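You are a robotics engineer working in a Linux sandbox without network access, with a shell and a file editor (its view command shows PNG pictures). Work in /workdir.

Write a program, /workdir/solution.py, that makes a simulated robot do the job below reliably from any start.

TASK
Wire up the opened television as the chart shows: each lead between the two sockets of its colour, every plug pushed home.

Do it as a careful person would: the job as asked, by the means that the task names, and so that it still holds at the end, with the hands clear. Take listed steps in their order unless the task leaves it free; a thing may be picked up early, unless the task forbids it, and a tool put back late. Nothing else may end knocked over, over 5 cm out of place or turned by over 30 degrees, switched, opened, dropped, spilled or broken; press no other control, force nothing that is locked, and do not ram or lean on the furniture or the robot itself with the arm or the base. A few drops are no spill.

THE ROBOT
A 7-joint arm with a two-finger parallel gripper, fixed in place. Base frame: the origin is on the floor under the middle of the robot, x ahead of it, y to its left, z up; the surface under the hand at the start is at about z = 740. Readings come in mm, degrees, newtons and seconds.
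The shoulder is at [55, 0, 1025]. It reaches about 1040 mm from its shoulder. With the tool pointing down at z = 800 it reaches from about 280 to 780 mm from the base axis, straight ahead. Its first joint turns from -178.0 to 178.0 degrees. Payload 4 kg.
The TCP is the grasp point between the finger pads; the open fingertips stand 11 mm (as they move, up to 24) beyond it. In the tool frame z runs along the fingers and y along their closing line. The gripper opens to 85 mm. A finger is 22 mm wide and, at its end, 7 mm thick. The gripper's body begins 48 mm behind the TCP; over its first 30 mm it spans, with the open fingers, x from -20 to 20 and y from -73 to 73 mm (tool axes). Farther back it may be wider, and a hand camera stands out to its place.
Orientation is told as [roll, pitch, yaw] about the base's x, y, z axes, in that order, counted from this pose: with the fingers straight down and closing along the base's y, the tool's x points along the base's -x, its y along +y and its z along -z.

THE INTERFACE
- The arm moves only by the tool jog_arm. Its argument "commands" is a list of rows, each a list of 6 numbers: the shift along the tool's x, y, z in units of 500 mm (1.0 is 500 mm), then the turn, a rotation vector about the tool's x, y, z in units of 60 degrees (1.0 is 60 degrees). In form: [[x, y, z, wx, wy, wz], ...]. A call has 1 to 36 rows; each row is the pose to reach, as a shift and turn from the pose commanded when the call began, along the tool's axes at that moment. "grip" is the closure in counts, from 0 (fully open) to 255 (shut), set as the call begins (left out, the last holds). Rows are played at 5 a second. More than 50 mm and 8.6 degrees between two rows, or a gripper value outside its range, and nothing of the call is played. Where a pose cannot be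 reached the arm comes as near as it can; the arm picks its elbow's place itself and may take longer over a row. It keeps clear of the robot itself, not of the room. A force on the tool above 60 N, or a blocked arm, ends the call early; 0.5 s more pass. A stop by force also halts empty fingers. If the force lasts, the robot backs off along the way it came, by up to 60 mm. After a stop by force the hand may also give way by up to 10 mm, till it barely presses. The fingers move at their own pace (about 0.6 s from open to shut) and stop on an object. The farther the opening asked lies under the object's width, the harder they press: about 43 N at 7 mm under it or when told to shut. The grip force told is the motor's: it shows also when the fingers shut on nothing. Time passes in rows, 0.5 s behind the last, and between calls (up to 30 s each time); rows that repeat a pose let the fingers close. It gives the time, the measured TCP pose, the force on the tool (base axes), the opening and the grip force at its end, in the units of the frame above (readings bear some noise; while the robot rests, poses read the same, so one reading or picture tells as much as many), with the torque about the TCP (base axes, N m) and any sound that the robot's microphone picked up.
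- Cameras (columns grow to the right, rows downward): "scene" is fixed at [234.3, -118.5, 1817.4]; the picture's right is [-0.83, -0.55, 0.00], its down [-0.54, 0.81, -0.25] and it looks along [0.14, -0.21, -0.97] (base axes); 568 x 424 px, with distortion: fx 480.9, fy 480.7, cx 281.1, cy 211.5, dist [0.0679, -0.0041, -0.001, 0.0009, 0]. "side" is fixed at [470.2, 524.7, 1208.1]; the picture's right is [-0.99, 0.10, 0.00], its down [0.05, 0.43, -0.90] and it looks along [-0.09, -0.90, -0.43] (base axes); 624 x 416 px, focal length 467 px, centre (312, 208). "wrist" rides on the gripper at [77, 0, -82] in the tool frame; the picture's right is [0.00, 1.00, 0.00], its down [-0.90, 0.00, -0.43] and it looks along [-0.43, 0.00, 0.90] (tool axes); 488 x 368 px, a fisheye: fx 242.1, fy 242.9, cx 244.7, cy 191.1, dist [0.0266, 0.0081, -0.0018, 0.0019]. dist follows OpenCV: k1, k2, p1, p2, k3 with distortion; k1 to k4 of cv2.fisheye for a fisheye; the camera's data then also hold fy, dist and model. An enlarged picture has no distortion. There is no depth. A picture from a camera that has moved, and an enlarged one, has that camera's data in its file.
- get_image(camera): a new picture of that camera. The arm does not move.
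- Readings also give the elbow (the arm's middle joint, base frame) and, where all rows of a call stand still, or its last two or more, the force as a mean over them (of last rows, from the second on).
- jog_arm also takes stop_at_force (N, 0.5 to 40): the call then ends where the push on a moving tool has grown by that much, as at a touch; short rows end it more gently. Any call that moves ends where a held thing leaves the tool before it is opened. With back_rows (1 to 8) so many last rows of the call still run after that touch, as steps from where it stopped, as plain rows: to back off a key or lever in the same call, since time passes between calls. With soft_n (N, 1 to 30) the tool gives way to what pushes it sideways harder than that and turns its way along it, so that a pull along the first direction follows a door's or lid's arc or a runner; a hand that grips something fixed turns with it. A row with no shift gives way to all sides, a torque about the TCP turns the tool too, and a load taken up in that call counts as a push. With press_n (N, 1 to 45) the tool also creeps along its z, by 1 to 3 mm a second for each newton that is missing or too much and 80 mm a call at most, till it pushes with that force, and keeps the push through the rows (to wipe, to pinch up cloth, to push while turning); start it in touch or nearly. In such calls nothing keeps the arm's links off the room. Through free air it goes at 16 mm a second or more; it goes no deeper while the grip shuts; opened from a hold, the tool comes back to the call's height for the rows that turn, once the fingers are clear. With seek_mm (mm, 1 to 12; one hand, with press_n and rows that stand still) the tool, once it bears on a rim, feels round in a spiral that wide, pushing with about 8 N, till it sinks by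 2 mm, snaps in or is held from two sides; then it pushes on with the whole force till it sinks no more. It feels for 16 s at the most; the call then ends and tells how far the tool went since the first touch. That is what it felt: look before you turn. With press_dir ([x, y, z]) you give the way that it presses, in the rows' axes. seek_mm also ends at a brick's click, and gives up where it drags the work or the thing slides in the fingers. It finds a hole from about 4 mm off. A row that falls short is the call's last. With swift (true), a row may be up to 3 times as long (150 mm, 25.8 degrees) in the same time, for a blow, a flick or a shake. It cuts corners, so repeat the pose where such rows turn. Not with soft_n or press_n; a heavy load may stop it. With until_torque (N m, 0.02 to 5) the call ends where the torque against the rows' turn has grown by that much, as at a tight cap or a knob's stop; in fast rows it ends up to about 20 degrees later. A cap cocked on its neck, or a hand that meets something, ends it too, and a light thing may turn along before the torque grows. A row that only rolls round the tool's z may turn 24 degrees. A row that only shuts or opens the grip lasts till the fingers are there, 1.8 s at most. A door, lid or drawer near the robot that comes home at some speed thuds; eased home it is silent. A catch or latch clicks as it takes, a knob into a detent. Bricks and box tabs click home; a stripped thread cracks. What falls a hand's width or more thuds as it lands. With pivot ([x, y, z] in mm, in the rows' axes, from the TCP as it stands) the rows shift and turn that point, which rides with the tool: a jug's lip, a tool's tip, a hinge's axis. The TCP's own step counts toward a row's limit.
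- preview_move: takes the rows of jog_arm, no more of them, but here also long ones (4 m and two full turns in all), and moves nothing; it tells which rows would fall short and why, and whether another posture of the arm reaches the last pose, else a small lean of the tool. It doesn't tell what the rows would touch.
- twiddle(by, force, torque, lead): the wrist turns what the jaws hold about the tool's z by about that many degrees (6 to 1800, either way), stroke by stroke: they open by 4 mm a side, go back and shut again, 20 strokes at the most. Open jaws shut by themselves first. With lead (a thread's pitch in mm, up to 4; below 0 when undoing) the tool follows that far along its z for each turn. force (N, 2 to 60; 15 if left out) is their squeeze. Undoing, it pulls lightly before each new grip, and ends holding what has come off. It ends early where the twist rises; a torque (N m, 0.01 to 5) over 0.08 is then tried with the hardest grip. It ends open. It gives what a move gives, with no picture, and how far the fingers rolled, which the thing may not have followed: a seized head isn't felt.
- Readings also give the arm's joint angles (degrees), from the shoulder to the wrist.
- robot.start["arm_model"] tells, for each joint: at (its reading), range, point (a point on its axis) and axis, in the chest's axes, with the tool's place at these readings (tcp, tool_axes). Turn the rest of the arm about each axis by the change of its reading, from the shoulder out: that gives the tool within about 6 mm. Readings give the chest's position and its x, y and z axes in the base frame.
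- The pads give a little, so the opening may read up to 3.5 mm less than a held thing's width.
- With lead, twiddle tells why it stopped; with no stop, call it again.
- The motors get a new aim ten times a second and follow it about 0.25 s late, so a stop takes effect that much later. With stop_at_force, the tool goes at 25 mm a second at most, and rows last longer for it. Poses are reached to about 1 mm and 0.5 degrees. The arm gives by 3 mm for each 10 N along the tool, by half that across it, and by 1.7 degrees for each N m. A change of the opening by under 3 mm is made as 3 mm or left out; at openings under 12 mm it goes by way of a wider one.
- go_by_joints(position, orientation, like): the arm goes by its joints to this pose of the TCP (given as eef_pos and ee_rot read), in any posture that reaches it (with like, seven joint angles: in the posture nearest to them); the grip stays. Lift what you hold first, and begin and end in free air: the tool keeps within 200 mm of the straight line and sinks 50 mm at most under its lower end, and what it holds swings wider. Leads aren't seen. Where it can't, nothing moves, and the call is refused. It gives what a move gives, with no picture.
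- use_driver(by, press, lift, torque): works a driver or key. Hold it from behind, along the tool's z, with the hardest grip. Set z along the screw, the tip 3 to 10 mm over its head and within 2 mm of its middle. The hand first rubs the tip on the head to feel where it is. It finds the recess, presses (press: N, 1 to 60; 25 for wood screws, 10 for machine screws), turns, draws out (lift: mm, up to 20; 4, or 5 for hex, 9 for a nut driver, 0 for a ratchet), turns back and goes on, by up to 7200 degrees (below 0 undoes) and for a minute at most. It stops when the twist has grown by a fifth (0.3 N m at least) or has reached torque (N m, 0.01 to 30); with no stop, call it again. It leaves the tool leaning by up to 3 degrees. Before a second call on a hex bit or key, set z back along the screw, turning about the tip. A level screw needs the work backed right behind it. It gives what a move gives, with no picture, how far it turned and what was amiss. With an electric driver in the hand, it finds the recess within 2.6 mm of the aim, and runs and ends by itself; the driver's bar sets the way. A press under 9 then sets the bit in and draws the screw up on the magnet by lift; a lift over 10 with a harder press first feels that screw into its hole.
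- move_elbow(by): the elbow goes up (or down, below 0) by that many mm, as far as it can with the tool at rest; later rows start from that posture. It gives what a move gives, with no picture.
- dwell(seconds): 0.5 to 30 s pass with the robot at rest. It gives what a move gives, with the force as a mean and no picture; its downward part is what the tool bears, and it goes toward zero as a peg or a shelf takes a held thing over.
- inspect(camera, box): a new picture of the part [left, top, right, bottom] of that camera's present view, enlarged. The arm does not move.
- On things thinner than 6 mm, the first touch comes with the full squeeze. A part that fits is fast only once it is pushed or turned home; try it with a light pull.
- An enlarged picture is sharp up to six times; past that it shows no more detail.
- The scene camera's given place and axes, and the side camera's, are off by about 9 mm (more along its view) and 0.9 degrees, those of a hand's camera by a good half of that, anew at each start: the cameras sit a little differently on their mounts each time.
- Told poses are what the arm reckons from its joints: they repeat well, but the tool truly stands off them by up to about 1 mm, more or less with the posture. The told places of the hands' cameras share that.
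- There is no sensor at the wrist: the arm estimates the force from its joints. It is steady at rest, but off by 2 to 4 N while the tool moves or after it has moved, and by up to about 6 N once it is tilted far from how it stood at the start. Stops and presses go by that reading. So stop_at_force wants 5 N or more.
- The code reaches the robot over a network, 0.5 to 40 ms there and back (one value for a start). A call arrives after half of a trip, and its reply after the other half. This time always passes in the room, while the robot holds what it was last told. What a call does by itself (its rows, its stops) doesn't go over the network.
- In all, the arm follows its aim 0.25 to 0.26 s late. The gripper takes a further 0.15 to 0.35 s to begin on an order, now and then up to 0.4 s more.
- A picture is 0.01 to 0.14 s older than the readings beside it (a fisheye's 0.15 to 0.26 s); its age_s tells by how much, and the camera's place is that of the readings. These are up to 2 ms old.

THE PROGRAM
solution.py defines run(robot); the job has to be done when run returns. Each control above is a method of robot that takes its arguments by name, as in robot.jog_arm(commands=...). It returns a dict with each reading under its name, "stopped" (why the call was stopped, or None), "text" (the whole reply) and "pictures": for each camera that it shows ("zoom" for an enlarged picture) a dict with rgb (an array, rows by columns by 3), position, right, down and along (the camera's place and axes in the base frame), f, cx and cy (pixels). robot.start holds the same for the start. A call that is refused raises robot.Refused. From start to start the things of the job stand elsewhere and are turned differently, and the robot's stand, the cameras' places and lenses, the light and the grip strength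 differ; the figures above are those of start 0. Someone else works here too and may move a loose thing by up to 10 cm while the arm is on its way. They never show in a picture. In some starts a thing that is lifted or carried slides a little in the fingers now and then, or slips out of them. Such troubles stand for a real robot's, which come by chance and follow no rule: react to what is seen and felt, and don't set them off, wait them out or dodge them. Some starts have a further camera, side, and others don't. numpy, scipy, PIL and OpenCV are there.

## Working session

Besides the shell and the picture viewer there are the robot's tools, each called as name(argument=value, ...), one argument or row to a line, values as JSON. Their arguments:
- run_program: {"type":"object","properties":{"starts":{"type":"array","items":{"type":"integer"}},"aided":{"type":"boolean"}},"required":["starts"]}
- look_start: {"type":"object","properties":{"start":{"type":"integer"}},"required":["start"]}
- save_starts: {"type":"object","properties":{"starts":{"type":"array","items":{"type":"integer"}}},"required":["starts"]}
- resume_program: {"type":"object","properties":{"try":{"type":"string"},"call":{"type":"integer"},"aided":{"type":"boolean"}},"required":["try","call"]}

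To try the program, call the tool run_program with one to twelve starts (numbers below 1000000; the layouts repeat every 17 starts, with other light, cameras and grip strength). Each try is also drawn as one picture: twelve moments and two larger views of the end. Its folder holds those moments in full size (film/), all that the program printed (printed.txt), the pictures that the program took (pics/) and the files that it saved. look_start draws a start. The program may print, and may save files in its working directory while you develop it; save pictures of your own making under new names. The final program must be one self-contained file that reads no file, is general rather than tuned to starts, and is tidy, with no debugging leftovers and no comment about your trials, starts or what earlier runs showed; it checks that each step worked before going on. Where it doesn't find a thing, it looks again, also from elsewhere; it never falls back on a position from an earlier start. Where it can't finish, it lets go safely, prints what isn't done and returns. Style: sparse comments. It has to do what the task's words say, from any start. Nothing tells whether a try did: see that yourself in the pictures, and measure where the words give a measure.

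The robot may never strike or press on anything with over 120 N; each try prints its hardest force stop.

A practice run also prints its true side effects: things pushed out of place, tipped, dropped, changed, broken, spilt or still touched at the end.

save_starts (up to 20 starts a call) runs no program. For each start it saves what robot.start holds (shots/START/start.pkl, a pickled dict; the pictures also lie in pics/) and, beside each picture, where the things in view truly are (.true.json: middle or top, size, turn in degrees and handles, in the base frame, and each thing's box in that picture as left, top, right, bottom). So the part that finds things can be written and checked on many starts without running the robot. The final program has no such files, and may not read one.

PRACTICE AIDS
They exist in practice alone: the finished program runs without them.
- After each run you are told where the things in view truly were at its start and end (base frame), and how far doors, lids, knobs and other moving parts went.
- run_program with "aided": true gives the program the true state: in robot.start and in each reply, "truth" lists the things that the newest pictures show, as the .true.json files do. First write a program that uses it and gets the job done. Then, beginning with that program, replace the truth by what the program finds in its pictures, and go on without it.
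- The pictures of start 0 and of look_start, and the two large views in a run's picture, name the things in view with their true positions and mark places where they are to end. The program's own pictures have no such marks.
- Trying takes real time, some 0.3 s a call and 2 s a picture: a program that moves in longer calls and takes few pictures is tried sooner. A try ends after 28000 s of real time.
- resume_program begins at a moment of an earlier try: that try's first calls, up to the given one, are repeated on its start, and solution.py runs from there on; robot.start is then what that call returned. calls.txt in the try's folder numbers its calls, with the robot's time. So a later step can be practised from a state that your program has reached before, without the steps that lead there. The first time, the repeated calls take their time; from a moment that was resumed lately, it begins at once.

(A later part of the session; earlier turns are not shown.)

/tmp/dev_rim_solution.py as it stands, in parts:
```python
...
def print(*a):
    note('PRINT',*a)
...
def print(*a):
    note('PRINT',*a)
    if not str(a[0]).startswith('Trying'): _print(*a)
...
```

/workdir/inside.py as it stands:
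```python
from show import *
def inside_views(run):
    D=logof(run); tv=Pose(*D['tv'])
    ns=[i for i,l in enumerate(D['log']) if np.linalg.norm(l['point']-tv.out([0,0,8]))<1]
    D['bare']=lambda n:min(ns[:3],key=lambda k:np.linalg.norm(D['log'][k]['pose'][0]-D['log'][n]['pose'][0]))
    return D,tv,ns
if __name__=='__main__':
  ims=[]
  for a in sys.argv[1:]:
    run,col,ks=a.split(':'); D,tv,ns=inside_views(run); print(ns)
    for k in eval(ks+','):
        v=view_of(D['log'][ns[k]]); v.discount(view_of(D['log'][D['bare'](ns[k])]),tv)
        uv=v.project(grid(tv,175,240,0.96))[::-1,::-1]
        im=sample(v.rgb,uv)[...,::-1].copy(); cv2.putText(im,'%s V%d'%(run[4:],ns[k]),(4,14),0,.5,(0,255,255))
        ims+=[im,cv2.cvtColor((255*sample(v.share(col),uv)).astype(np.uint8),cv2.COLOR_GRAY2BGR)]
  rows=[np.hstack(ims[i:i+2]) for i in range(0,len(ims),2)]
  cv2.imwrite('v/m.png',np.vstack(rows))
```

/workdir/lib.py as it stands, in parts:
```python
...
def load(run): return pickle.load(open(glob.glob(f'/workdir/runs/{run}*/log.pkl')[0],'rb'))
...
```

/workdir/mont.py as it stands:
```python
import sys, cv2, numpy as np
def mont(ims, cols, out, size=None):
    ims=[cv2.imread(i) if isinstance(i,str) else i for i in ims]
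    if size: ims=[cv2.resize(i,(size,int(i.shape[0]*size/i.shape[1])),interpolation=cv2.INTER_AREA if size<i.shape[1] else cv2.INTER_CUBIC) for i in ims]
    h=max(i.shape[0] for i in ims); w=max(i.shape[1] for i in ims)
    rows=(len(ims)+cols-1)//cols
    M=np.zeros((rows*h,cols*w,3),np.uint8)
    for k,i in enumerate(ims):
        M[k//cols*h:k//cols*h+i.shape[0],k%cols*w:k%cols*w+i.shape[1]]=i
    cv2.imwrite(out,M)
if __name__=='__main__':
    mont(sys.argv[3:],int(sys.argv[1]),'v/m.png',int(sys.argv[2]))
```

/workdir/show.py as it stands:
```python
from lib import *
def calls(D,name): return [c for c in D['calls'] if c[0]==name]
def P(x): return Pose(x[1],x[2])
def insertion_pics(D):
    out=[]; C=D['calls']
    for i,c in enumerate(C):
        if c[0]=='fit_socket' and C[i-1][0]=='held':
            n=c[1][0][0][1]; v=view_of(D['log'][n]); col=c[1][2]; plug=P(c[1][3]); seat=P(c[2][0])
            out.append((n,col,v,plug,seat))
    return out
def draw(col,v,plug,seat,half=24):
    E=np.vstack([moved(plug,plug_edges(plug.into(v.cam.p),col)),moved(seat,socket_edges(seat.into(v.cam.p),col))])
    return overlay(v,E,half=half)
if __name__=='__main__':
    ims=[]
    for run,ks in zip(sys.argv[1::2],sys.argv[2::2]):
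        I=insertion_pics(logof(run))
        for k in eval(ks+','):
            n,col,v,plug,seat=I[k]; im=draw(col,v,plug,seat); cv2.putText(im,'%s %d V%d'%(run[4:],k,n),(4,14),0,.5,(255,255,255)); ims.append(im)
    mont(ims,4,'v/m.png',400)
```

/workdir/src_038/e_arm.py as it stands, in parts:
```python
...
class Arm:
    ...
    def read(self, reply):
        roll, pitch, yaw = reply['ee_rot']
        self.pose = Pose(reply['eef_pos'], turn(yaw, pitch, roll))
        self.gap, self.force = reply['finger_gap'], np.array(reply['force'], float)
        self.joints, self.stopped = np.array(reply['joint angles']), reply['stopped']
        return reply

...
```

```bash
cd /workdir; cat dev_log.py dev3.py brief.py last.py sub.py; head -c 9000 runs/038_start30645/log.txt | cut -c1-170 | head -150
```

```text
import pickle, traceback
LOG=[]; TAG=['']; TXT=open('log.txt','w'); ARM=[None]; CLOCK=[0,0]
np.set_printoptions(precision=2,suppress=True,linewidth=200)
def fmt(x):
    if isinstance(x,Pose): return 'P(%s|%s)'%(' '.join('%.2f'%v for v in x.p),' '.join('%.1f'%v for v in x.angles()))
    if isinstance(x,Grasp): return 'G(%.1f %s o%.0f)'%(x.cost,fmt(x.hand),x.opening)
    if isinstance(x,Lead): return 'L(%s cov%.1f cl%.2f %s)'%(x.colour,x.covered,x.clarity,[np.round(p.p[:2]).tolist() for p in x.plugs])
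    if isinstance(x,View): return 'V%s'%getattr(x,'n','')
    if isinstance(x,(float,np.floating)): return '%.2f'%x
    if isinstance(x,np.ndarray): return str(x) if x.size<8 else 'A%s'%(x.shape,)
    if isinstance(x,(list,tuple)): return '['+', '.join(fmt(v) for v in x[:8])+']'
    if isinstance(x,(Job,Arm,set)): return ''
    return str(x)[:80]
def note(*a):
    TXT.write('%5.0f #%d '%tuple(CLOCK)+' '.join(str(x) for x in a)+'\n'); TXT.flush()
_look=Arm.look
def look_logged(self, point, radius):
    v=_look(self,point,radius); v.n=len(LOG); CLOCK[1]+=1
    pic=dict(self.picture); pic['rgb']=cv2.imencode('.jpg',np.ascontiguousarray(pic['rgb']),[cv2.IMWRITE_JPEG_QUALITY,98,cv2.IMWRITE_JPEG_SAMPLING_FACTOR,cv2.IMWRITE_JPEG_SAMPLING_FACTOR_444])[1]
    LOG.append(dict(pic=pic,pose=(self.pose.p,self.pose.R),gap=self.gap,fix=self.fix.copy(),joints=self.joints,point=np.array(point),tag=TAG[0]))
    return v
Arm.look=look_logged
_read=Arm.read
def read_logged(self,reply):
    r=_read(self,reply); CLOCK[0]=reply['clock']; CLOCK[1]+=1
    if reply['stopped']: note('STOPPED',reply['stopped'],fmt(self.pose),'gap',self.gap,'F',self.force)
    if reply.get('sound'): note('SOUND',reply['sound'])
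    return r
Arm.read=read_logged
CALLS=[]
def plain(x):
    if isinstance(x,Pose): return ('P',x.p,x.R)
    if isinstance(x,View): return ('V',getattr(x,'n',-1))
    if isinstance(x,(list,tuple)): return [plain(v) for v in x]
    if isinstance(x,(str,int,float,np.floating,np.ndarray)): return x
def traced(f,name,enter=False,args=True):
    def g(*a,**k):
        if enter: TAG[0]=name; note('>',name,*[fmt(x) for x in a])
        try: r=f(*a,**k)
        except Mishap as e:
            if enter and not getattr(e,'seen',0): e.seen=1; note('MISHAP',name,e,'gap',a[0].arm.gap)
            raise
        CALLS.append((name,plain(a),plain(r)))
        extra=''
        if name in('press','take','pinch'): extra='F%s gap %.1f %s j3 %.0f'%(a[0].arm.force,a[0].arm.gap,fmt(a[0].arm.pose),a[0].arm.joints[2])
        if r is not None or name=='gape': note('  ',name,*([fmt(x) for x in a[2*(name=='press'):]] if args and not enter else []),'->',fmt(r),extra)
        return r
    return g
for n in 'survey measure take pinch set_aside lift lay bring lay_over insert begin finish review take_by_cord put_down secure locate'.split():
    if hasattr(Job,n): setattr(Job,n,traced(getattr(Job,n),n,True))
for n in 'press gape held'.split():
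    if hasattr(Job,n): setattr(Job,n,traced(getattr(Job,n),n))
for n in 'fit_held fit_socket fit_joint find_television plan_pinch'.split(): globals()[n]=traced(globals()[n],n,args=False)
def dump(**k): pickle.dump(dict(log=LOG,calls=CALLS,**k),open('log.pkl','wb'))

_print=print
def print(*a):
    note('PRINT',*a)
_print=print
def print(*a):
    note('PRINT',*a)
    if not str(a[0]).startswith('Trying'): _print(*a)
_run=run; _init=Job.__init__; JOB=[None]
def init_logged(self,robot): JOB[0]=self; _init(self,robot)
Job.__init__=init_logged
def run(robot):
    try:
        _run(robot); job=JOB[0]
        job.arm.travel(job.arm.drawn_in(job.facing(-20,0,230,180)),950,rest=2,opening=85); job.arm.look(job.tv.p,170)
    finally:
        dump(tv=(JOB[0].tv.p,JOB[0].tv.R))
import sys,glob,re,collections
for pat in sys.argv[1:]:
  for d in sorted(glob.glob(f'runs/{pat}*'),key=lambda d:(d.split('_')[0],int(re.sub(r'\D','',d.split('start')[1])))):
    try: T=open(d+'/log.txt').read().splitlines()
    except: continue
    G=[l.split('->')[1].strip() for l in T if ' gape ' in l]; g=[float(x) for x in G if x!='None']; out=''
    for l in T:
        for pat2,f in ((r'> insert +(\w+) .* (-?1)$',lambda m:' '+m[1][:2]+('L' if m[2]=='1' else 'R')),(r'DROP\S* ?\S* ?(\w+)',lambda m:' DROP'),(r'MISHAP (\w+) (.*)',lambda m:' !'+m[1][:4]),(r'> set_aside',lambda m:' aside'),(r'  pinch -> P\((\d+)',lambda m:' P'+m[1]),(r'STOPPED (.{22})',lambda m:' stop' if 'force on the tool c' in l else ' STOP('+m[1]+')'),(r'SOUND (.*)',lambda m:' SOUND('+m[1][:30]+')')):
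            m=re.search(pat2,l)
            if m: out+=f(m)
    last=[l for l in T if 'PRINT' in l][-1:]
    print(d[5:],'t',T[-1].split()[0],'gape %.1f..%.1f'%(min(g+[9]),max(g[-14:]+[-9])),out,'|',last[0].split('PRINT')[1][:110] if last else '')
from show import *
ims=[]
for a in sys.argv[2:]:
    run,ns=a.split(':'); D=logof(run)
    for n in eval(ns+','):
        im=view_of(D['log'][n]).rgb[...,::-1].copy(); im=cv2.resize(im,(int(sys.argv[1]),int(sys.argv[1])*im.shape[0]//im.shape[1]),interpolation=cv2.INTER_AREA); cv2.putText(im,'%s V%d'%(run[4:],n%len(D['log'])),(4,14),0,.5,(0,255,255)); ims.append(im)
mont(ims,min(len(ims),max(2,1500//int(sys.argv[1]))),'v/m.png')
def sub(f,a,b):
    f='/workdir/src/'+f; s=open(f).read(); assert s.count(a)>=1,(f,a); open(f,'w').write(s.replace(a,b,1))
def between(f,a,b,new):
    f='/workdir/src/'+f; s=open(f).read(); i=s.index(a); j=s.index(b,i) if b else len(s); open(f,'w').write(s[:i]+new+s[j:])
   31 #21    find_television -> P(354.12 -495.14 775.38|-44.7 -0.0 0.0) 
   46 #29 > survey  [0, 0, [200, 235], 8, 0] [red, blue, orange, yellow, purple, green, white]
   47 #31    survey -> [] 
   47 #31 > survey  [50, 400, [270, 240], -29.50, 352] [red, blue, orange, yellow, purple, green, white]
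   50 #33    survey -> [L(red cov0.0 cl2.02 [[657.0, -470.0], [543.0, -282.0]]), L(orange cov1.0 cl1.78 [[676.0, -386.0], [483.0, -283.0]]), L(purple cov0.0 cl1.97 [[791.
   50 #33 > begin  [L(red cov0.0 cl2.02 [[657.0, -470.0], [543.0, -282.0]]), L(orange cov1.0 cl1.78 [[676.0, -386.0], [483.0, -283.0]]), L(purple cov0.0 cl1.97 [[791.0, -
   50 #33 > measure  purple P(592.10 -117.14 745.88|148.0 0.0 0.0) 12
   58 #39    measure -> P(589.49 -116.21 745.40|155.9 -1.3 3.1) 
   58 #39 > take  purple P(589.49 -116.21 745.40|155.9 -1.3 3.1) G(1.8 P(597.22 -118.46 765.49|155.9 -1.3 3.1) o28)
   63 #42    take -> P(8.25 -0.00 -20.33|0.0 0.0 -0.1) F[0.1 0.6 2.4] gap 16.3 P(597.90 -118.80 765.50|156.1 -1.4 3.2) j3 0
   63 #43    fit_held -> [P(8.24 0.33 -20.36|-0.0 2.0 -0.2), 0.67] 
   63 #43    held  purple P(8.25 -0.00 -20.33|0.0 0.0 -0.1) -> P(8.24 0.33 -20.36|-0.0 2.0 -0.2) 
   63 #43 > lift  purple P(8.24 0.33 -20.36|-0.0 2.0 -0.2) [ 790.84 -206.42  745.88]
   68 #45 > lay  purple P(8.24 0.33 -20.36|-0.0 2.0 -0.2) 1
   77 #47 > insert  purple P(8.24 0.33 -20.36|-0.0 2.0 -0.2) 1
   79 #49    fit_held -> [P(8.20 0.42 -20.40|0.2 0.9 -0.2), 0.79] 
   79 #49    held  purple P(8.24 0.33 -20.36|-0.0 2.0 -0.2) V18 -> P(8.20 0.42 -20.40|0.2 0.9 -0.2) 
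   79 #49    fit_socket -> [P(389.74 -405.52 783.03|45.3 -0.0 -0.0), 0.73] 
   82 #51    press 6 5 -> -27.72 F[-3.6 -4.3  1.1] gap 16.3 P(380.10 -415.80 804.10|44.8 -0.2 0.3) j3 18
   84 #52    press 26 6 -> -21.78 F[-17.8 -16.9  -0.7] gap 16.0 P(383.90 -411.20 804.20|44.4 0.8 0.4) j3 19
   85 #53    press 2 4 -> -22.06 F[-3.7 -2.1  0. ] gap 16.0 P(383.80 -411.50 803.90|44.9 -0.3 0.4) j3 19
   85 #54    fit_held -> [P(8.10 0.36 -20.47|0.2 3.9 -0.3), 0.71] 
   88 #56 > secure  1 purple
   90 #58    fit_joint -> 0.38 
   90 #58    gape  1 purple -> 0.38 
   90 #58 > finish  purple
   90 #58 > measure  purple P(233.86 -562.49 792.37|-134.7 0.0 0.0) 20
   99 #65    measure -> P(238.03 -566.10 791.33|-133.2 6.4 4.3) 
   99 #65 > take  purple P(238.03 -566.10 791.33|-133.2 6.4 4.3) G(1.8 P(240.65 -561.24 811.00|-133.2 6.4 4.3) o28)
  104 #68    take -> P(7.46 0.00 -18.42|0.0 0.1 0.0) F[0.7 0.1 1.2] gap 16.0 P(240.70 -561.20 810.40|-133.4 6.3 4.3) j3 -27
  104 #69    fit_held -> [P(7.83 0.53 -18.12|-0.0 -0.1 -0.0), 0.78] 
  104 #69    held  purple P(7.46 0.00 -18.42|0.0 0.1 0.0) -> P(7.83 0.53 -18.12|-0.0 -0.1 -0.0) 
  104 #69 > bring  purple P(7.83 0.53 -18.12|-0.0 -0.1 -0.0) -1 36 P(248.40 -493.83 808.77|-134.7 0.0 0.0)
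  108 #71 > insert  purple P(7.83 0.53 -18.12|-0.0 -0.1 -0.0) -1
  110 #73    fit_held -> [P(7.87 0.56 -18.09|0.0 0.6 -0.0), 0.83] 
  110 #73    held  purple P(7.83 0.53 -18.12|-0.0 -0.1 -0.0) V25 -> P(7.87 0.56 -18.09|0.0 0.6 -0.0) 
  110 #73    fit_socket -> [P(237.46 -504.60 783.15|-134.7 0.0 0.0), 0.78] 
  113 #75    press 6 5 -> 177.31 F[3.9 3.9 0.6] gap 16.0 P(247.10 -494.60 801.60|-134.8 -0.4 -0.4) j3 -21
  114 #76    press 26 6 -> 183.32 F[13.1 17.2  4.1] gap 16.0 P(242.80 -498.80 801.70|-134.4 0.7 -0.5) j3 -22
  116 #77    press 2 4 -> 183.11 F[2.6 1.6 0.7] gap 16.0 P(243.00 -498.70 801.40|-134.7 -0.3 -0.3) j3 -21
  116 #78    fit_held -> [P(7.85 0.63 -18.11|0.0 -2.8 -0.0), 0.78] 
  119 #80 > secure  -1 purple
  120 #82    fit_joint -> 0.36 
  120 #82    gape  -1 purple -> 0.36 
  120 #82 > survey  [0, 0, [200, 235], 8, 0] [red, blue, orange, yellow, green, white]
  124 #84    survey -> [] 
  124 #84 > survey  [50, 400, [270, 240], -29.50, 352] [red, blue, orange, yellow, green, white]
  127 #86    survey -> [L(red cov0.0 cl2.00 [[657.0, -469.0], [543.0, -282.0]]), L(orange cov1.0 cl1.77 [[677.0, -385.0], [483.0, -283.0]]), L(green cov1.0 cl1.89 [[585.0
  127 #86 > begin  [L(red cov0.0 cl2.00 [[657.0, -469.0], [543.0, -282.0]]), L(orange cov1.0 cl1.77 [[677.0, -385.0], [483.0, -283.0]]), L(green cov1.0 cl1.89 [[585.0, -4
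  127 #86 > measure  red P(543.04 -281.82 745.88|120.0 0.0 0.0) 12
  135 #92    measure -> P(542.39 -281.04 745.46|120.9 2.4 0.5) 
  135 #92 > take  red P(542.39 -281.04 745.46|120.9 2.4 0.5) G(3.8 P(545.93 -286.58 768.18|120.9 2.4 0.5) o32)
  141 #95    take -> P(7.63 0.00 -23.01|0.0 -0.3 0.0) F[ 0.2 -1.   1. ] gap 20.0 P(546.00 -286.50 768.80|120.9 2.7 0.7) j3 -2
  141 #96    fit_held -> [P(7.90 0.36 -22.81|0.0 2.2 -0.0), 0.66] 
  141 #96    held  red P(7.63 0.00 -23.01|0.0 -0.3 0.0) -> P(7.90 0.36 -22.81|0.0 2.2 -0.0) 
  141 #96 > lift  red P(7.90 0.36 -22.81|0.0 2.2 -0.0) [ 657.37 -469.17  745.88]
  146 #98 > lay  red P(7.90 0.36 -22.81|0.0 2.2 -0.0) -1
  155 #100 > insert  red P(7.90 0.36 -22.81|0.0 2.2 -0.0) -1
  157 #102    fit_held -> [P(7.99 0.58 -22.75|-0.0 -0.6 -0.0), 0.87] 
  157 #102    held  red P(7.90 0.36 -22.81|0.0 2.2 -0.0) V34 -> P(7.99 0.58 -22.75|-0.0 -0.6 -0.0) 
  157 #102    fit_socket -> [P(345.23 -612.06 783.62|-134.7 0.0 0.0), 0.89] 
  160 #104    press 6 5 -> 178.19 F[3.  5.3 0.3] gap 20.0 P(354.60 -602.40 806.50|-134.6 0.8 -0.1) j3 -23
  162 #105    press 26 6 -> 179.47 F[13.5 22.7  4.3] gap 20.0 P(353.70 -603.30 806.90|-133.8 2.2 -0.5) j3 -24
  165 #106    press 26 4 P(21.48 0.58 -22.62|-0.0 -0.6 -0.0) -> 184.84 F[13.5 23.2  2.5] gap 20.0 P(349.90 -607.10 806.00|-134.3 1.0 -0.6) j3 -23
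  166 #107    press 2 4 -> 184.42 F[3.1 2.8 0.1] gap 20.0 P(350.00 -606.60 805.70|-134.5 0.0 0.1) j3 -22
  166 #108    fit_held -> [P(7.77 0.52 -22.92|-0.0 -2.9 -0.0), 0.84] 
  170 #110 > secure  -1 red
  171 #112    fit_joint -> 0.23 
  171 #112    gape  -1 red -> 0.23 
  171 #112 > finish  red
  171 #112 > measure  red P(501.38 -454.53 792.38|45.3 -0.0 -0.0) 20
  181 #119    measure -> P(500.35 -455.38 791.60|44.9 6.8 -3.5) 
  181 #119 > take  red P(500.35 -455.38 791.60|44.9 6.8 -3.5) G(1.1 P(495.84 -458.24 811.31|44.9 6.8 -3.5) o32)
  187 #122    take -> P(7.44 -0.00 -18.48|0.0 -0.0 -0.4) F[-1.   0.2  1.5] gap 20.3 P(495.90 -458.30 810.80|45.0 6.8 -3.1) j3 16
  187 #123    fit_held -> [P(7.36 0.26 -18.57|-0.2 1.0 -0.3), 0.83] 
  187 #123    held  red P(7.44 -0.00 -18.48|0.0 -0.0 -0.4) -> P(7.36 0.26 -18.57|-0.2 1.0 -0.3) 
  187 #123 > bring  red P(7.36 0.26 -18.57|-0.2 1.0 -0.3) 1 36 P(432.85 -469.69 808.78|45.3 -0.0 -0.0)
  190 #125 > insert  red P(7.36 0.26 -18.57|-0.2 1.0 -0.3) 1
  192 #127    fit_held -> [P(7.52 0.34 -18.44|-0.3 0.2 -0.2), 0.80] 
  192 #127    held  red P(7.36 0.26 -18.57|-0.2 1.0 -0.3) V41 -> P(7.52 0.34 -18.44|-0.3 0.2 -0.2) 
  192 #127    fit_socket -> [P(443.26 -458.61 782.96|45.3 -0.0 -0.0), 0.72] 
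  195 #129    press 6 5 -> -28.76 F[-3.6 -3.9  1.5] gap 20.3 P(433.10 -469.80 802.30|45.1 -0.2 -0.1) j3 12
  197 #130    press 26 6 -> -24.73 F[-15.3 -18.5  -0.1] gap 20.0 P(435.60 -466.60 802.70|44.4 1.4 -0.5) j3 13
  200 #131    press 26 4 P(21.02 0.26 -18.48|-0.3 0.2 -0.2) -> -21.47 F[-17.4 -19.    2.2] gap 20.0 P(438.00 -464.40 802.10|44.7 0.4 -0.1) j3 13
  201 #132    press 2 4 -> -21.90 F[-2.4 -2.9  2.9] gap 20.0 P(437.80 -464.80 801.70|44.9 -0.9 0.0) j3 12
  201 #133    fit_held -> [P(7.17 0.32 -18.73|-0.3 3.5 -0.2), 0.78] 
  204 #135 > secure  1 red
  206 #137    fit_joint -> 0.02 
  206 #137    gape  1 red -> 0.02 
  206 #137 > survey  [0, 0, [200, 235], 8, 0] [blue, orange, yellow, green, white]
  210 #139    survey -> [] 
  210 #139 > survey  [50, 400, [270, 240], -29.50, 352] [blue, orange, yellow, green, white]
  213 #141    survey -> [L(orange cov0.0 cl1.87 [[677.0, -385.0], [483.0, -283.0]]), L(green cov1.0 cl1.88 [[585.0, -404.0], [453.0, -230.0]])] 
  213 #141 > begin  [L(orange cov0.0 cl1.87 [[677.0, -385.0], [483.0, -283.0]]), L(green cov1.0 cl1.88 [[585.0, -404.0], [453.0, -230.0]])]
  213 #141 > measure  orange P(482.65 -283.20 745.88|148.0 0.0 0.0) 12
  220 #147    measure -> P(481.30 -282.53 745.43|151.8 1.1 -0.9) 
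  220 #147 > take  orange P(481.30 -282.53 745.43|151.8 1.1 -0.9) G(28.6 P(490.93 -279.36 772.83|151.8 1.1 15.1) o21)
  220 #147 MISHAP take there is no room for the fingers beside the orange plug gap 27.2
  220 #147 PRINT Trying again: there is no room for the fingers beside the orange plug
  220 #147 > put_down 
  224 #149 > survey  [0, 0, [200, 235], 8, 0] [blue, yellow, green, white, orange]
  227 #151    survey -> [] 
  227 #151 > survey  [50, 400, [270, 240], -29.50, 352] [blue, yellow, green, white, orange]
  230 #153    survey -> [L(green cov1.0 cl1.86 [[585.0, -404.0], [453.0, -230.0]]), L(white cov0.0 cl0.58 [[635.0, 72.0]]), L(orange cov0.0 cl1.63 [[676.0, -386.0], [483.
  230 #153 > begin  [L(green cov1.0 cl1.86 [[585.0, -404.0], [453.0, -230.0]]
```

```bash
cd /workdir; grep -nE '> (begin|lift|take |pinch|take_by|set_aside|review)|MISHAP|STOPPED|  survey -> \[L' runs/038_start30645/log.txt | cut -c1-330 | sed -n 8,60p; python3 last.py 740 038_start30645:50,65
```

```text
52:  135 #92 > take  red P(542.39 -281.04 745.46|120.9 2.4 0.5) G(3.8 P(545.93 -286.58 768.18|120.9 2.4 0.5) o32)
56:  141 #96 > lift  red P(7.90 0.36 -22.81|0.0 2.2 -0.0) [ 657.37 -469.17  745.88]
73:  181 #119 > take  red P(500.35 -455.38 791.60|44.9 6.8 -3.5) G(1.1 P(495.84 -458.24 811.31|44.9 6.8 -3.5) o32)
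93:  213 #141    survey -> [L(orange cov0.0 cl1.87 [[677.0, -385.0], [483.0, -283.0]]), L(green cov1.0 cl1.88 [[585.0, -404.0], [453.0, -230.0]])] 
94:  213 #141 > begin  [L(orange cov0.0 cl1.87 [[677.0, -385.0], [483.0, -283.0]]), L(green cov1.0 cl1.88 [[585.0, -404.0], [453.0, -230.0]])]
97:  220 #147 > take  orange P(481.30 -282.53 745.43|151.8 1.1 -0.9) G(28.6 P(490.93 -279.36 772.83|151.8 1.1 15.1) o21)
98:  220 #147 MISHAP take there is no room for the fingers beside the orange plug gap 27.2
104:  230 #153    survey -> [L(green cov1.0 cl1.86 [[585.0, -404.0], [453.0, -230.0]]), L(white cov0.0 cl0.58 [[635.0, 72.0]]), L(orange cov0.0 cl1.63 [[676.0, -386.0], [483.0, -283.0]])] 
105:  230 #153 > begin  [L(green cov1.0 cl1.86 [[585.0, -404.0], [453.0, -230.0]]), L(orange cov0.0 cl1.63 [[676.0, -386.0], [483.0, -283.0]])]
108:  237 #159 > take  green P(451.66 -228.72 745.62|132.1 -0.3 -0.1) G(0.4 P(456.72 -234.39 764.58|132.1 -0.3 -0.1) o21)
112:  243 #163 > lift  green P(8.45 0.11 -19.19|-0.0 2.6 0.0) [ 584.94 -403.61  745.88]
128:  279 #185 > take  green P(211.53 -538.50 792.49|-134.4 7.0 1.2) G(1.7 P(214.85 -534.57 812.26|-134.4 7.0 1.2) o25)
145:  304 #204    survey -> [L(orange cov0.0 cl1.33 [[381.0, -578.0]])] 
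146:  304 #204 > begin  [L(orange cov0.0 cl1.33 [[381.0, -578.0]])]
149:  313 #210 > take  orange P(380.66 -580.42 775.82|-83.1 3.7 -1.1) G(2.9 P(380.29 -574.19 795.66|-83.1 3.7 -1.1) o28)
153:  318 #214 > lift  orange P(6.80 0.34 -20.00|0.0 -0.2 -0.0) [ 361.74 -357.94  783.38]
154:  320 #215 STOPPED stopped in row 2: the held thing left the tool; the commanded pose is now the measured one P(377.80 -574.90 802.40|-83.3 4.0 -1.3) gap 15.7 F [-1.9 -0.9  0.2]
155:  320 #215 MISHAP lift the orange lead was lost or caught on the way gap 15.7
159:  329 #220    survey -> [L(orange cov0.0 cl1.33 [[381.0, -578.0]])] 
160:  329 #220 > begin  [L(orange cov0.0 cl1.33 [[381.0, -578.0]])]
163:  338 #226 > take  orange P(381.73 -580.77 776.09|-84.0 4.8 -1.0) G(2.8 P(381.45 -574.89 795.79|-84.0 4.8 -1.0) o28)
167:  343 #230 > lift  orange P(6.71 0.29 -19.49|0.0 -0.5 -0.0) [ 361.74 -357.94  783.38]
168:  345 #231 STOPPED stopped in row 2: the held thing left the tool; the commanded pose is now the measured one P(378.10 -575.30 802.50|-84.1 5.1 -1.2) gap 16.3 F [-0.5 -1.9 -1.3]
169:  345 #231 MISHAP lift the orange lead was lost or caught on the way gap 16.3
173:  354 #236    survey -> [L(orange cov1.0 cl1.32 [[381.0, -578.0], [411.0, -362.0]])] 
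174:  354 #236 > begin  [L(orange cov1.0 cl1.32 [[381.0, -578.0], [411.0, -362.0]])]
177:  362 #242 > take  orange P(381.90 -580.67 775.42|-84.5 4.6 0.5) G(3.2 P(381.17 -574.82 795.57|-84.5 4.6 0.5) o28)
181:  368 #246 > lift  orange P(6.55 0.24 -20.56|0.0 -0.4 -0.0) [ 410.81 -361.66  783.38]
182:  369 #247 STOPPED stopped in row 2: the held thing left the tool; the commanded pose is now the measured one P(378.20 -575.40 802.80|-84.7 4.8 0.3) gap 16.8 F [-1.5  0.3 -1.1]
183:  369 #247 MISHAP lift the orange lead was lost or caught on the way gap 16.8
187:  379 #252    survey -> [L(orange cov1.0 cl1.36 [[382.0, -577.0], [411.0, -361.0]])] 
188:  379 #252 > begin  [L(orange cov1.0 cl1.36 [[382.0, -577.0], [411.0, -361.0]])]
191:  388 #258 > take  orange P(382.54 -580.39 776.22|-85.2 5.1 -1.3) G(2.8 P(382.48 -574.61 795.94|-85.2 5.1 -1.3) o28)
195:  393 #262 > lift  orange P(6.03 0.04 -19.80|0.0 -1.6 -0.4) [ 410.8  -360.53  783.38]
218:  434 #288 > take  orange P(374.09 -636.93 782.78|-134.7 0.0 0.0) G(0.4 P(379.37 -631.60 801.86|-134.7 0.0 0.0) o28)
227:  457 #304 > take  orange P(530.43 -484.78 793.71|42.2 10.3 -0.1) G(1.6 P(527.48 -487.43 813.74|42.2 10.3 -0.1) o28)
248:  491 #327    survey -> [L(blue cov0.0 cl1.95 [[248.0, -845.0], [36.0, -789.0]]), L(yellow cov0.0 cl1.16 [[236.0, -764.0]]), L(white cov1.0 cl1.52 [[173.0, -868.0], [-16.0, -757.0]])] 
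249:  491 #327 > begin  [L(blue cov0.0 cl1.95 [[248.0, -845.0], [36.0, -789.0]]), L(yellow cov0.0 cl1.16 [[236.0, -764.0]]), L(white cov1.0 cl1.52 [[173.0, -868.0], [-16.0, -757.0]])]
251:  503 #334 MISHAP measure the yellow plug is not where it was seen gap 27.5
257:  517 #341    survey -> [L(blue cov0.0 cl1.96 [[248.0, -844.0], [35.0, -788.0]]), L(white cov1.0 cl1.54 [[172.0, -866.0], [-16.0, -757.0]]), L(yellow cov0.0 cl1.53 [[236.0, -762.0], [69.0, -622.0]])] 
258:  517 #341 > begin  [L(blue cov0.0 cl1.96 [[248.0, -844.0], [35.0, -788.0]]), L(white cov1.0 cl1.54 [[172.0, -866.0], [-16.0, -757.0]]), L(yellow cov0.0 cl1.53 [[236.0, -762.0], [69.0, -622.0]])]
261:  526 #347 > take  yellow P(67.77 -620.02 746.25|139.8 -0.2 -1.3) G(0.2 P(73.27 -625.22 765.22|139.8 -0.2 -1.3) o28)
265:  532 #351 > lift  yellow P(7.64 0.47 -19.09|-0.0 0.6 0.0) [ 236.09 -761.95  745.88]
281:  568 #373 > take  yellow P(262.33 -590.82 791.32|-134.2 6.3 2.8) G(1.6 P(265.43 -586.32 811.00|-134.2 6.3 2.8) o28)
301:  599 #395    survey -> [L(blue cov0.0 cl1.90 [[248.0, -844.0], [36.0, -788.0]]), L(white cov1.0 cl1.53 [[173.0, -866.0], [-17.0, -756.0]])] 
302:  599 #395 > begin  [L(blue cov0.0 cl1.90 [[248.0, -844.0], [36.0, -788.0]]), L(white cov1.0 cl1.53 [[173.0, -866.0], [-17.0, -756.0]])]
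305:  606 #401 > take  blue P(34.79 -786.31 749.83|165.3 -3.4 -3.2) G(6.8 P(41.10 -783.87 769.10|166.2 5.9 11.8) o28)
309:  613 #405 > lift  blue P(8.02 0.53 -18.25|0.0 -5.8 -0.0) [ 248.18 -843.5   745.88]
325:  651 #427 > take  blue P(342.57 -671.01 792.33|-134.8 7.6 3.7) G(1.2 P(346.82 -665.35 811.49|-133.6 1.4 2.5) o32)
344:  682 #449    survey -> [L(white cov0.0 cl1.96 [[173.0, -867.0], [-16.0, -757.0]])] 
345:  682 #449 > begin  [L(white cov0.0 cl1.96 [[173.0, -867.0], [-16.0, -757.0]])]
348:  688 #455 > take  white P(-18.18 -755.20 746.75|148.2 -0.7 -0.4) G(3.6 P(-12.60 -756.36 766.97|148.9 6.1 5.6) o25)
352:  696 #459 > lift  white P(7.54 0.56 -19.88|0.0 -6.7 -0.0) [ 172.91 -867.17  745.88]
```

View /workdir/v/m.png

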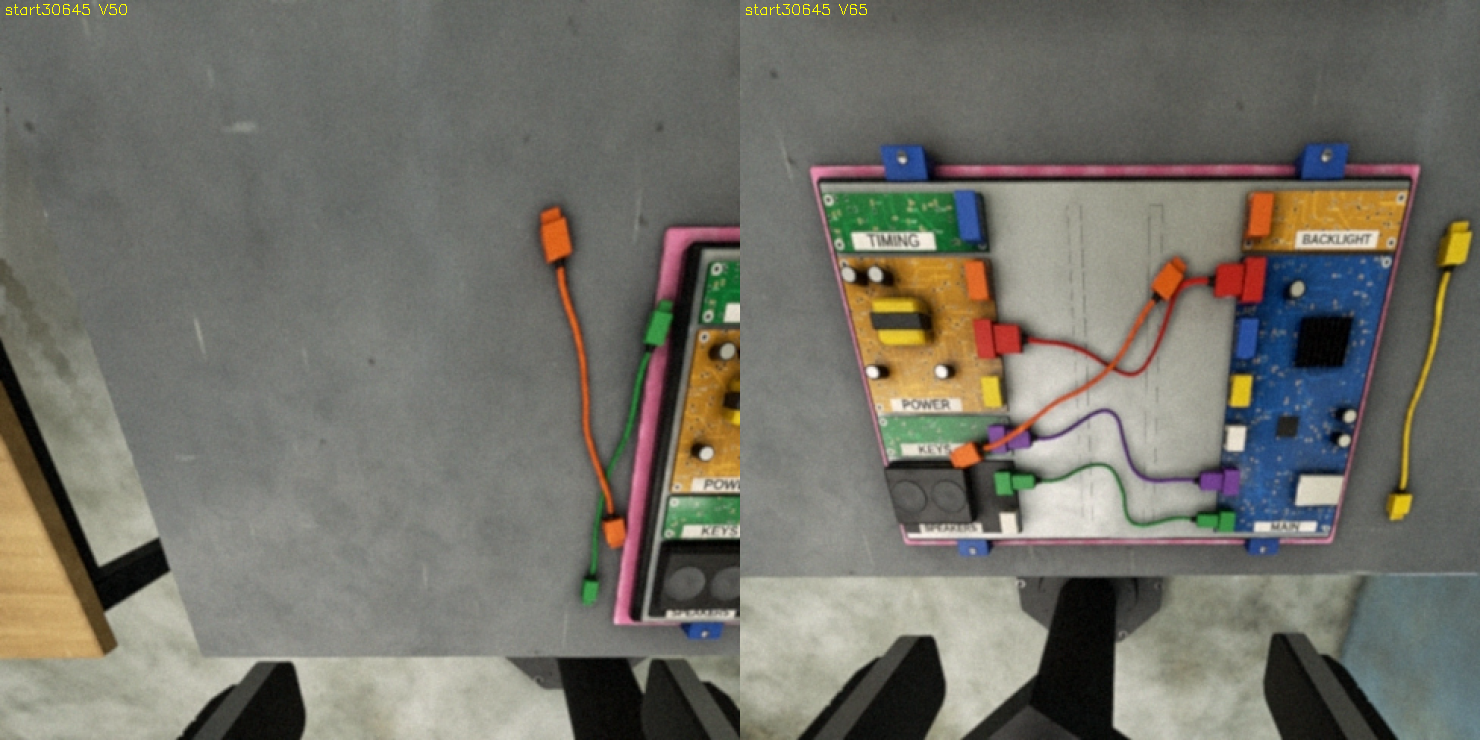

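```bash
cd /workdir; ls runs | python3 -c "
import sys,re
print([d.strip() for d in sys.stdin if int(re.sub(r'\D','',d.split('start')[1]))%17==11])"; for d in $(ls runs | python3 -c "
import sys,re
print(' '.join([d.strip() for d in sys.stdin if int(re.sub(r'\D','',d.split('start')[1]))%17==11]))"); do echo $d; grep -E '> take  orange|> set_aside|  take -> ' runs/$d/log.txt 2>/dev/null| grep -A2 'take  orange' | head -4 | cut -c1-200; done; cat t25.py | head -30; cat show.py; echo; echo 'covered lifts:'; python3 - <<'E'
import glob,re
for d in sorted(glob.glob('runs/0[23]*')):
    try: T=open(d+'/log.txt').read().splitlines()
    except: continue
    b=None
    for l in T:
        if '> begin' in l: b=l
        m=re.search(r'> lift +(\w+)',l)
        if m and b:
            c=re.search(r'L\(%s cov([\d.]+)'%m[1],b)
            if c and float(c[1])>0.5: print(d[5:],l.split()[0],m[1],re.findall(r'L\((\w+) cov([\d.]+)',b))
E
```

```text
['011_start11', '014_start11', '019_start11', '020_start11', '021_start11', '027_start11231', '028_start11231', '029_start11231', '030_start11231', '031_start11231', '038_start30645']
011_start11
014_start11
  167 #107 > take  orange P(480.88 -283.76 748.07|152.5 2.6 0.0) G(13.8 P(486.51 -286.69 774.02|152.5 2.6 0.0) o21 False)
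  186 #120    take -> P(6.76 0.00 -19.00|0.0 -0.0 0.0) F[ 1.6 -1.5  0.3] gap 13.2
  250 #162    take -> P(7.58 -0.00 -19.84|0.0 -0.0 0.0) F[ 0.7  0.3 -0.4] gap 15.8
019_start11
  215 #154 > take  orange P(481.61 -283.17 745.37|152.9 1.8 -1.9) G(17.1 P(488.82 -283.76 771.59|152.9 1.8 6.1) o24 False)
  220 #157    take -> P(7.16 -0.00 -26.52|0.0 0.4 -1.5) F[ 0.6 -2.2  1.7] gap 16.5 P(488.30 -284.40 772.00|152.8 1.4 6.4) j3 9
  220 #157 > set_aside  orange P(481.61 -283.17 745.37|152.9 1.8 -1.9) P(7.16 -0.00 -26.52|0.0 0.4 -1.5)
--
020_start11
021_start11
  192 #130 > take  orange P(481.47 -283.25 747.13|152.4 2.7 -0.2) G(15.5 P(488.75 -287.14 773.84|152.4 2.7 -0.2) o24)
  207 #142 > take  orange P(481.41 -283.03 746.62|152.3 2.5 -0.8) G(17.9 P(490.34 -284.04 772.84|152.3 2.5 7.2) o21)
  213 #145    take -> P(9.73 0.00 -25.88|0.0 -0.0 -1.5) F[ 1.  -0.5  0. ] gap 16.5 P(490.90 -283.50 772.60|152.2 2.5 7.1) j3 4
  213 #145 > set_aside  orange P(481.41 -283.03 746.62|152.3 2.5 -0.8) P(9.73 0.00 -25.88|0.0 -0.0 -1.5) A(220, 4)
027_start11231
  210 #141 > take  orange P(482.16 -280.89 746.18|153.1 1.5 -0.2) G(13.2 P(488.21 -284.06 772.04|153.1 1.5 -0.2) o24)
  264 #169 > take  orange P(376.96 -618.41 778.74|-136.1 1.1 -88.9) G(26.7 P(384.98 -613.03 797.66|-136.0 -0.0 -5.2) o28)
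  279 #179 > take  orange P(538.67 -473.78 788.10|41.3 14.6 88.1) G(26.5 P(535.96 -477.35 808.03|33.4 9.6 4.5) o28)
  328 #204 > take  orange P(208.14 -580.38 784.24|-148.2 -1.0 1.5) G(0.5 P(214.54 -575.85 803.10|-148.2 -1.0 1.5) o28)
028_start11231
029_start11231
030_start11231
031_start11231
  236 #159 > take  orange P(481.69 -281.21 746.38|152.5 2.3 -0.8) G(26.8 P(490.76 -277.70 773.47|152.5 2.3 15.2) o21)
  265 #177    take -> P(7.62 0.00 -19.31|0.0 -0.2 0.0) F[-0.5 -1.6 -0.4] gap 12.7 P(457.30 -232.90 765.60|131.8 0.5 0.4) j3 12
  306 #203    take -> P(8.07 0.00 -18.91|0.0 0.1 0.0) F[ 0.1 -2.9 -0.2] gap 12.7 P(213.30 -530.90 812.50|-135.7 7.6 2.6) j3 -16
  335 #225 > take  orange P(308.48 -562.41 775.85|-112.3 4.2 0.8) G(16.2 P(314.17 -556.40 800.25|-112.3 4.2 -7.2) o28)
038_start30645
  220 #147 > take  orange P(481.30 -282.53 745.43|151.8 1.1 -0.9) G(28.6 P(490.93 -279.36 772.83|151.8 1.1 15.1) o21)
  243 #162    take -> P(8.29 -0.00 -19.32|0.0 -0.0 0.0) F[-0.6 -0.8  1.4] gap 12.8 P(456.80 -235.40 764.90|132.4 -0.3 0.1) j3 -4
  284 #188    take -> P(7.91 0.00 -19.22|0.0 -0.0 0.0) F[ 0.1 -0.5  1.7] gap 13.1 P(214.40 -533.60 812.50|-134.2 7.0 1.2) j3 -32
  313 #210 > take  orange P(380.66 -580.42 775.82|-83.1 3.7 -1.1) G(2.9 P(380.29 -574.19 795.66|-83.1 3.7 -1.1) o28)
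from inside import *
import re
ims=[]
for a in sys.argv[1:]:
    run,want=a.split(':'); want=eval(want+',')
    D,tv,ns=inside_views(run); home=set()
    class R: start=pickle.load(open('shots/%d/start.pkl'%(int(run.split('start')[1])%17),'rb'))
    job=Job(R); job.tv=tv; job.bare=view_of(D['log'][ns[0]]); job.home=home
    k=0
    for l in open(f'runs/{run}/log.txt').read().splitlines():
        m=re.search(r'gape +(-?1) (\w+) -> (\S+)',l)
        if m: (home.add if m[3]!='None' and float(m[3])<1.2 else home.discard)((int(m[1]),m[2]))
        m=re.search(r'> survey +\[\[0, 0\].*\[(.*)\]$',l)
        if m:
            k+=1
            if ns[k] not in want: continue
            job.overview=lambda z:view_of(D['log'][ns[k]])
            for x in sorted(job.survey(INSIDE,m[1].split(", ")),key=lambda l:-l.clarity)[:2]:
                g=plan_pinch(job.arm,tv,x,x.plugs[0],home,[]); v=x.view; im=v.rgb[...,::-1].copy()
                for p in v.project(x.cord): cv2.circle(im,tuple(np.round(p).astype(int)),1,(255,255,255),-1)
                tips=g.hand.out([[s,y,-24] for y in (-8,8) for s in (-11,11)]); uv=np.round(v.project(tips)).astype(int)
                for i in (0,2): cv2.line(im,tuple(uv[i]),tuple(uv[i+1]),(255,0,255),2)
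                c=np.round(v.project(tv.out([20,0,0]))).astype(int); h=int(230*v.scale(tv.p)); im=im[max(c[1]-int(h*.8),0):c[1]+int(h*.8),max(c[0]-h,0):c[0]+h]
                ims.append(cv2.resize(im,(480,360))); print(run,ns[k],x.colour,'%.2f'%x.clarity,len(x.plugs),'cost %.1f'%g.cost,tv.into(g.hand.p),np.linalg.norm((g.hand.p-x.plugs[0].p)[:2]).round(),x.length_to(x.plugs[0],g.hand.p).round(),tv.into(x.plugs[0].p).round())
cv2.imwrite('v/m.png',np.vstack([np.hstack((ims+[0*ims[0]]*2)[i:i+3]) for i in range(0,len(ims),3)]))
from lib import *
def calls(D,name): return [c for c in D['calls'] if c[0]==name]
def P(x): return Pose(x[1],x[2])
def insertion_pics(D):
    out=[]; C=D['calls']
    for i,c in enumerate(C):
        if c[0]=='fit_socket' and C[i-1][0]=='held':
            n=c[1][0][0][1]; v=view_of(D['log'][n]); col=c[1][2]; plug=P(c[1][3]); seat=P(c[2][0])
            out.append((n,col,v,plug,seat))
    return out
def draw(col,v,plug,seat,half=24):
    E=np.vstack([moved(plug,plug_edges(plug.into(v.cam.p),col)),moved(seat,socket_edges(seat.into(v.cam.p),col))])
    return overlay(v,E,half=half)
if __name__=='__main__':
    ims=[]
    for run,ks in zip(sys.argv[1::2],sys.argv[2::2]):
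        I=insertion_pics(logof(run))
        for k in eval(ks+','):
            n,col,v,plug,seat=I[k]; im=draw(col,v,plug,seat); cv2.putText(im,'%s %d V%d'%(run[4:],k,n),(4,14),0,.5,(255,255,255)); ims.append(im)
    mont(ims,4,'v/m.png',400)

covered lifts:
022_start0 699 red [('red', '1.0')]
022_start1 411 blue [('blue', '1.0'), ('white', '1.0')]
022_start1 699 purple [('purple', '1.0')]
022_start2 685 purple [('purple', '1.0')]
023_start0 652 yellow [('blue', '1.0'), ('yellow', '1.0')]
023_start1 595 blue [('blue', '1.0'), ('white', '1.0')]
025_start6 723 red [('red', '0.6')]
027_start1021 449 blue [('blue', '1.0'), ('white', '1.0')]
031_start11231 265 green [('green', '1.0'), ('orange', '0.0')]
031_start11231 341 orange [('orange', '1.0')]
031_start13273 214 red [('red', '1.0'), ('green', '1.0')]
033_start31 56 orange [('orange', '1.0'), ('green', '1.0')]
034_start31 57 orange [('orange', '1.0'), ('green', '1.0')]
034_start31 323 green [('green', '1.0')]
035_start31 55 orange [('orange', '1.0'), ('green', '1.0')]
035_start31 205 green [('green', '1.0')]
037_start20418 461 blue [('blue', '1.0'), ('white', '1.0')]
038_start30645 243 green [('green', '1.0'), ('orange', '0.0')]
038_start30645 368 orange [('orange', '1.0')]
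038_start30645 393 orange [('orange', '1.0')]
038_start30645 830 red [('red', '1.0')]
038_start30645 1204 orange [('orange', '1.0')]
038_start30681 218 red [('red', '1.0'), ('green', '1.0')]
```

```bash
cd /workdir; cat lib.py | head -60; cat inside.py; python3 - <<'E'
import json,glob
f=sorted(glob.glob('shots/11/**/*scene*.true.json',recursive=True))[0]
J=json.load(open(f))
for t in (J if isinstance(J,list) else J.get('things',J)):
    print(str(t)[:260])
E
```

```text
import glob, pickle, time, json, sys
exec(''.join(open(f).read() for f in sorted(glob.glob('/workdir/src/[a-y]_*.py'))))
from mont import mont
np.set_printoptions(precision=2,suppress=True,linewidth=150)
def overlay(v,E,z=2,half=None):
    uv=v.project(E[:,:3]); im=v.rgb[...,::-1]
    if half:
        c=np.round(uv.mean(0)).astype(int); half=int(half*v.scale(E[0,:3])); z=180/half
        M=np.array([[z,0,-(c[0]-half)*z],[0,z,-(c[1]-half)*z]]); im=cv2.warpAffine(im,M,(360,360),flags=cv2.INTER_CUBIC); q=uv*z+M[:,2]
    else:
        im=cv2.resize(im,None,fx=z,fy=z,interpolation=cv2.INTER_CUBIC); q=(uv+0.5)*z-0.5
    for p,k in zip(q,E[:,9]): cv2.circle(im,tuple(np.round(p*16).astype(int)),14,[(0,255,0),(255,255,0),(255,0,255)][int(k)],-1,cv2.LINE_AA,4)
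    return im
def load(run): return pickle.load(open(glob.glob(f'/workdir/runs/{run}*/log.pkl')[0],'rb'))
def hand_of(pose): return Pose(pose[0],Rotation.from_euler('xyz',pose[1],degrees=True).as_matrix())
def logof(path):
    return pickle.load(open(glob.glob(f'/workdir/runs/{path}/log.pkl')[0],'rb'))
def pic_of(e):
    p=dict(e['pic'])
    if p['rgb'].ndim<3: p['rgb']=cv2.imdecode(p['rgb'],1)
    return p
def view_of(e,fix=None): return View(pic_of(e),e['fix'] if fix is None else fix,Pose(*e['pose']),e['gap'])
ROWS.update({1: ['blue', 'orange', 'red', 'yellow', 'purple', 'green', 'white'], -1: ['orange', 'red', 'blue', 'yellow', 'white', 'purple', 'green']})
from show import *
def inside_views(run):
    D=logof(run); tv=Pose(*D['tv'])
    ns=[i for i,l in enumerate(D['log']) if np.linalg.norm(l['point']-tv.out([0,0,8]))<1]
    D['bare']=lambda n:min(ns[:3],key=lambda k:np.linalg.norm(D['log'][k]['pose'][0]-D['log'][n]['pose'][0]))
    return D,tv,ns
if __name__=='__main__':
  ims=[]
  for a in sys.argv[1:]:
    run,col,ks=a.split(':'); D,tv,ns=inside_views(run); print(ns)
    for k in eval(ks+','):
        v=view_of(D['log'][ns[k]]); v.discount(view_of(D['log'][D['bare'](ns[k])]),tv)
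        uv=v.project(grid(tv,175,240,0.96))[::-1,::-1]
        im=sample(v.rgb,uv)[...,::-1].copy(); cv2.putText(im,'%s V%d'%(run[4:],ns[k]),(4,14),0,.5,(0,255,255))
        ims+=[im,cv2.cvtColor((255*sample(v.share(col),uv)).astype(np.uint8),cv2.COLOR_GRAY2BGR)]
  rows=[np.hstack(ims[i:i+2]) for i in range(0,len(ims),2)]
  cv2.imwrite('v/m.png',np.vstack(rows))
{'name': 'red lead', 'centre': [600.0, -375.0, 745.0], 'corners': [[552.0, -296.0, 748.0], [552.0, -296.0, 748.0], [648.0, -455.0, 746.0], [648.0, -455.0, 746.0]], 'top_z': 748.0, 'box': [167, 247, 208, 293]}
{'name': 'red plug', 'centre': [543.0, -281.0, 747.0], 'size': [20.0, 13.0, 27.0], 'yaw': 31.0, 'tilt': 87, 'foot_top_z': [740.0, 754.0], 'box': [206, 292, 218, 305]}
{'name': 'red plug', 'centre': [657.0, -470.0, 746.0], 'size': [20.0, 13.0, 27.0], 'yaw': -148.0, 'tilt': 90, 'foot_top_z': [740.0, 753.0], 'box': [159, 238, 170, 249]}
{'name': 'green lead', 'centre': [522.0, -313.0, 745.0], 'corners': [[463.0, -241.0, 746.0], [463.0, -241.0, 746.0], [577.0, -388.0, 754.0], [577.0, -388.0, 754.0]], 'top_z': 754.0, 'box': [195, 263, 246, 309]}
{'name': 'green plug', 'centre': [452.0, -228.0, 746.0], 'size': [13.0, 13.0, 27.0], 'yaw': 42.0, 'tilt': 90, 'foot_top_z': [740.0, 753.0], 'box': [245, 308, 257, 318]}
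{'name': 'green plug', 'centre': [586.0, -402.0, 755.0], 'size': [13.0, 13.0, 27.0], 'yaw': -147.0, 'tilt': 94, 'foot_top_z': [747.0, 763.0], 'box': [187, 254, 197, 265]}
{'name': 'orange lead', 'centre': [579.0, -333.0, 744.0], 'corners': [[661.0, -377.0, 746.0], [497.0, -290.0, 748.0], [497.0, -290.0, 748.0], [661.0, -377.0, 746.0]], 'top_z': 748.0, 'box': [163, 272, 229, 294]}
{'name': 'orange plug', 'centre': [481.0, -282.0, 747.0], 'size': [16.0, 13.0, 27.0], 'yaw': 63.0, 'tilt': 88, 'foot_top_z': [740.0, 754.0], 'box': [229, 290, 243, 300]}
{'name': 'orange plug', 'centre': [677.0, -385.0, 746.0], 'size': [16.0, 13.0, 27.0], 'yaw': -118.0, 'tilt': 90, 'foot_top_z': [740.0, 753.0], 'box': [151, 266, 164, 276]}
{'name': 'purple lead', 'centre': [691.0, -161.0, 743.0], 'corners': [[775.0, -199.0, 746.0], [605.0, -123.0, 746.0], [605.0, -123.0, 746.0], [775.0, -199.0, 746.0]], 'top_z': 746.0, 'box': [112, 344, 187, 365]}
{'name': 'purple plug', 'centre': [590.0, -116.0, 746.0], 'size': [16.0, 13.0, 27.0], 'yaw': 66.0, 'tilt': 90, 'foot_top_z': [740.0, 753.0], 'box': [187, 361, 202, 371]}
{'name': 'purple plug', 'centre': [791.0, -206.0, 746.0], 'size': [16.0, 13.0, 27.0], 'yaw': -114.0, 'tilt': 90, 'foot_top_z': [740.0, 753.0], 'box': [99, 337, 114, 347]}
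{'name': 'yellow lead', 'centre': [153.0, -691.0, 743.0], 'corners': [[223.0, -751.0, 746.0], [82.0, -631.0, 746.0], [82.0, -631.0, 746.0], [223.0, -751.0, 746.0]], 'top_z': 746.0, 'box': [309, 151, 364, 174]}
{'name': 'yellow plug', 'centre': [68.0, -619.0, 746.0], 'size': [16.0, 13.0, 27.0], 'yaw': 50.0, 'tilt': 90, 'foot_top_z': [740.0, 753.0], 'box': [363, 172, 375, 180]}
{'name': 'yellow plug', 'centre': [237.0, -762.0, 746.0], 'size': [16.0, 13.0, 27.0], 'yaw': -130.0, 'tilt': 90, 'foot_top_z': [740.0, 753.0], 'box': [299, 145, 309, 153]}
{'name': 'blue lead', 'centre': [142.0, -814.0, 744.0], 'corners': [[231.0, -838.0, 746.0], [52.0, -790.0, 750.0], [52.0, -790.0, 750.0], [231.0, -838.0, 746.0]], 'top_z': 750.0, 'box': [302, 131, 361, 137]}
```

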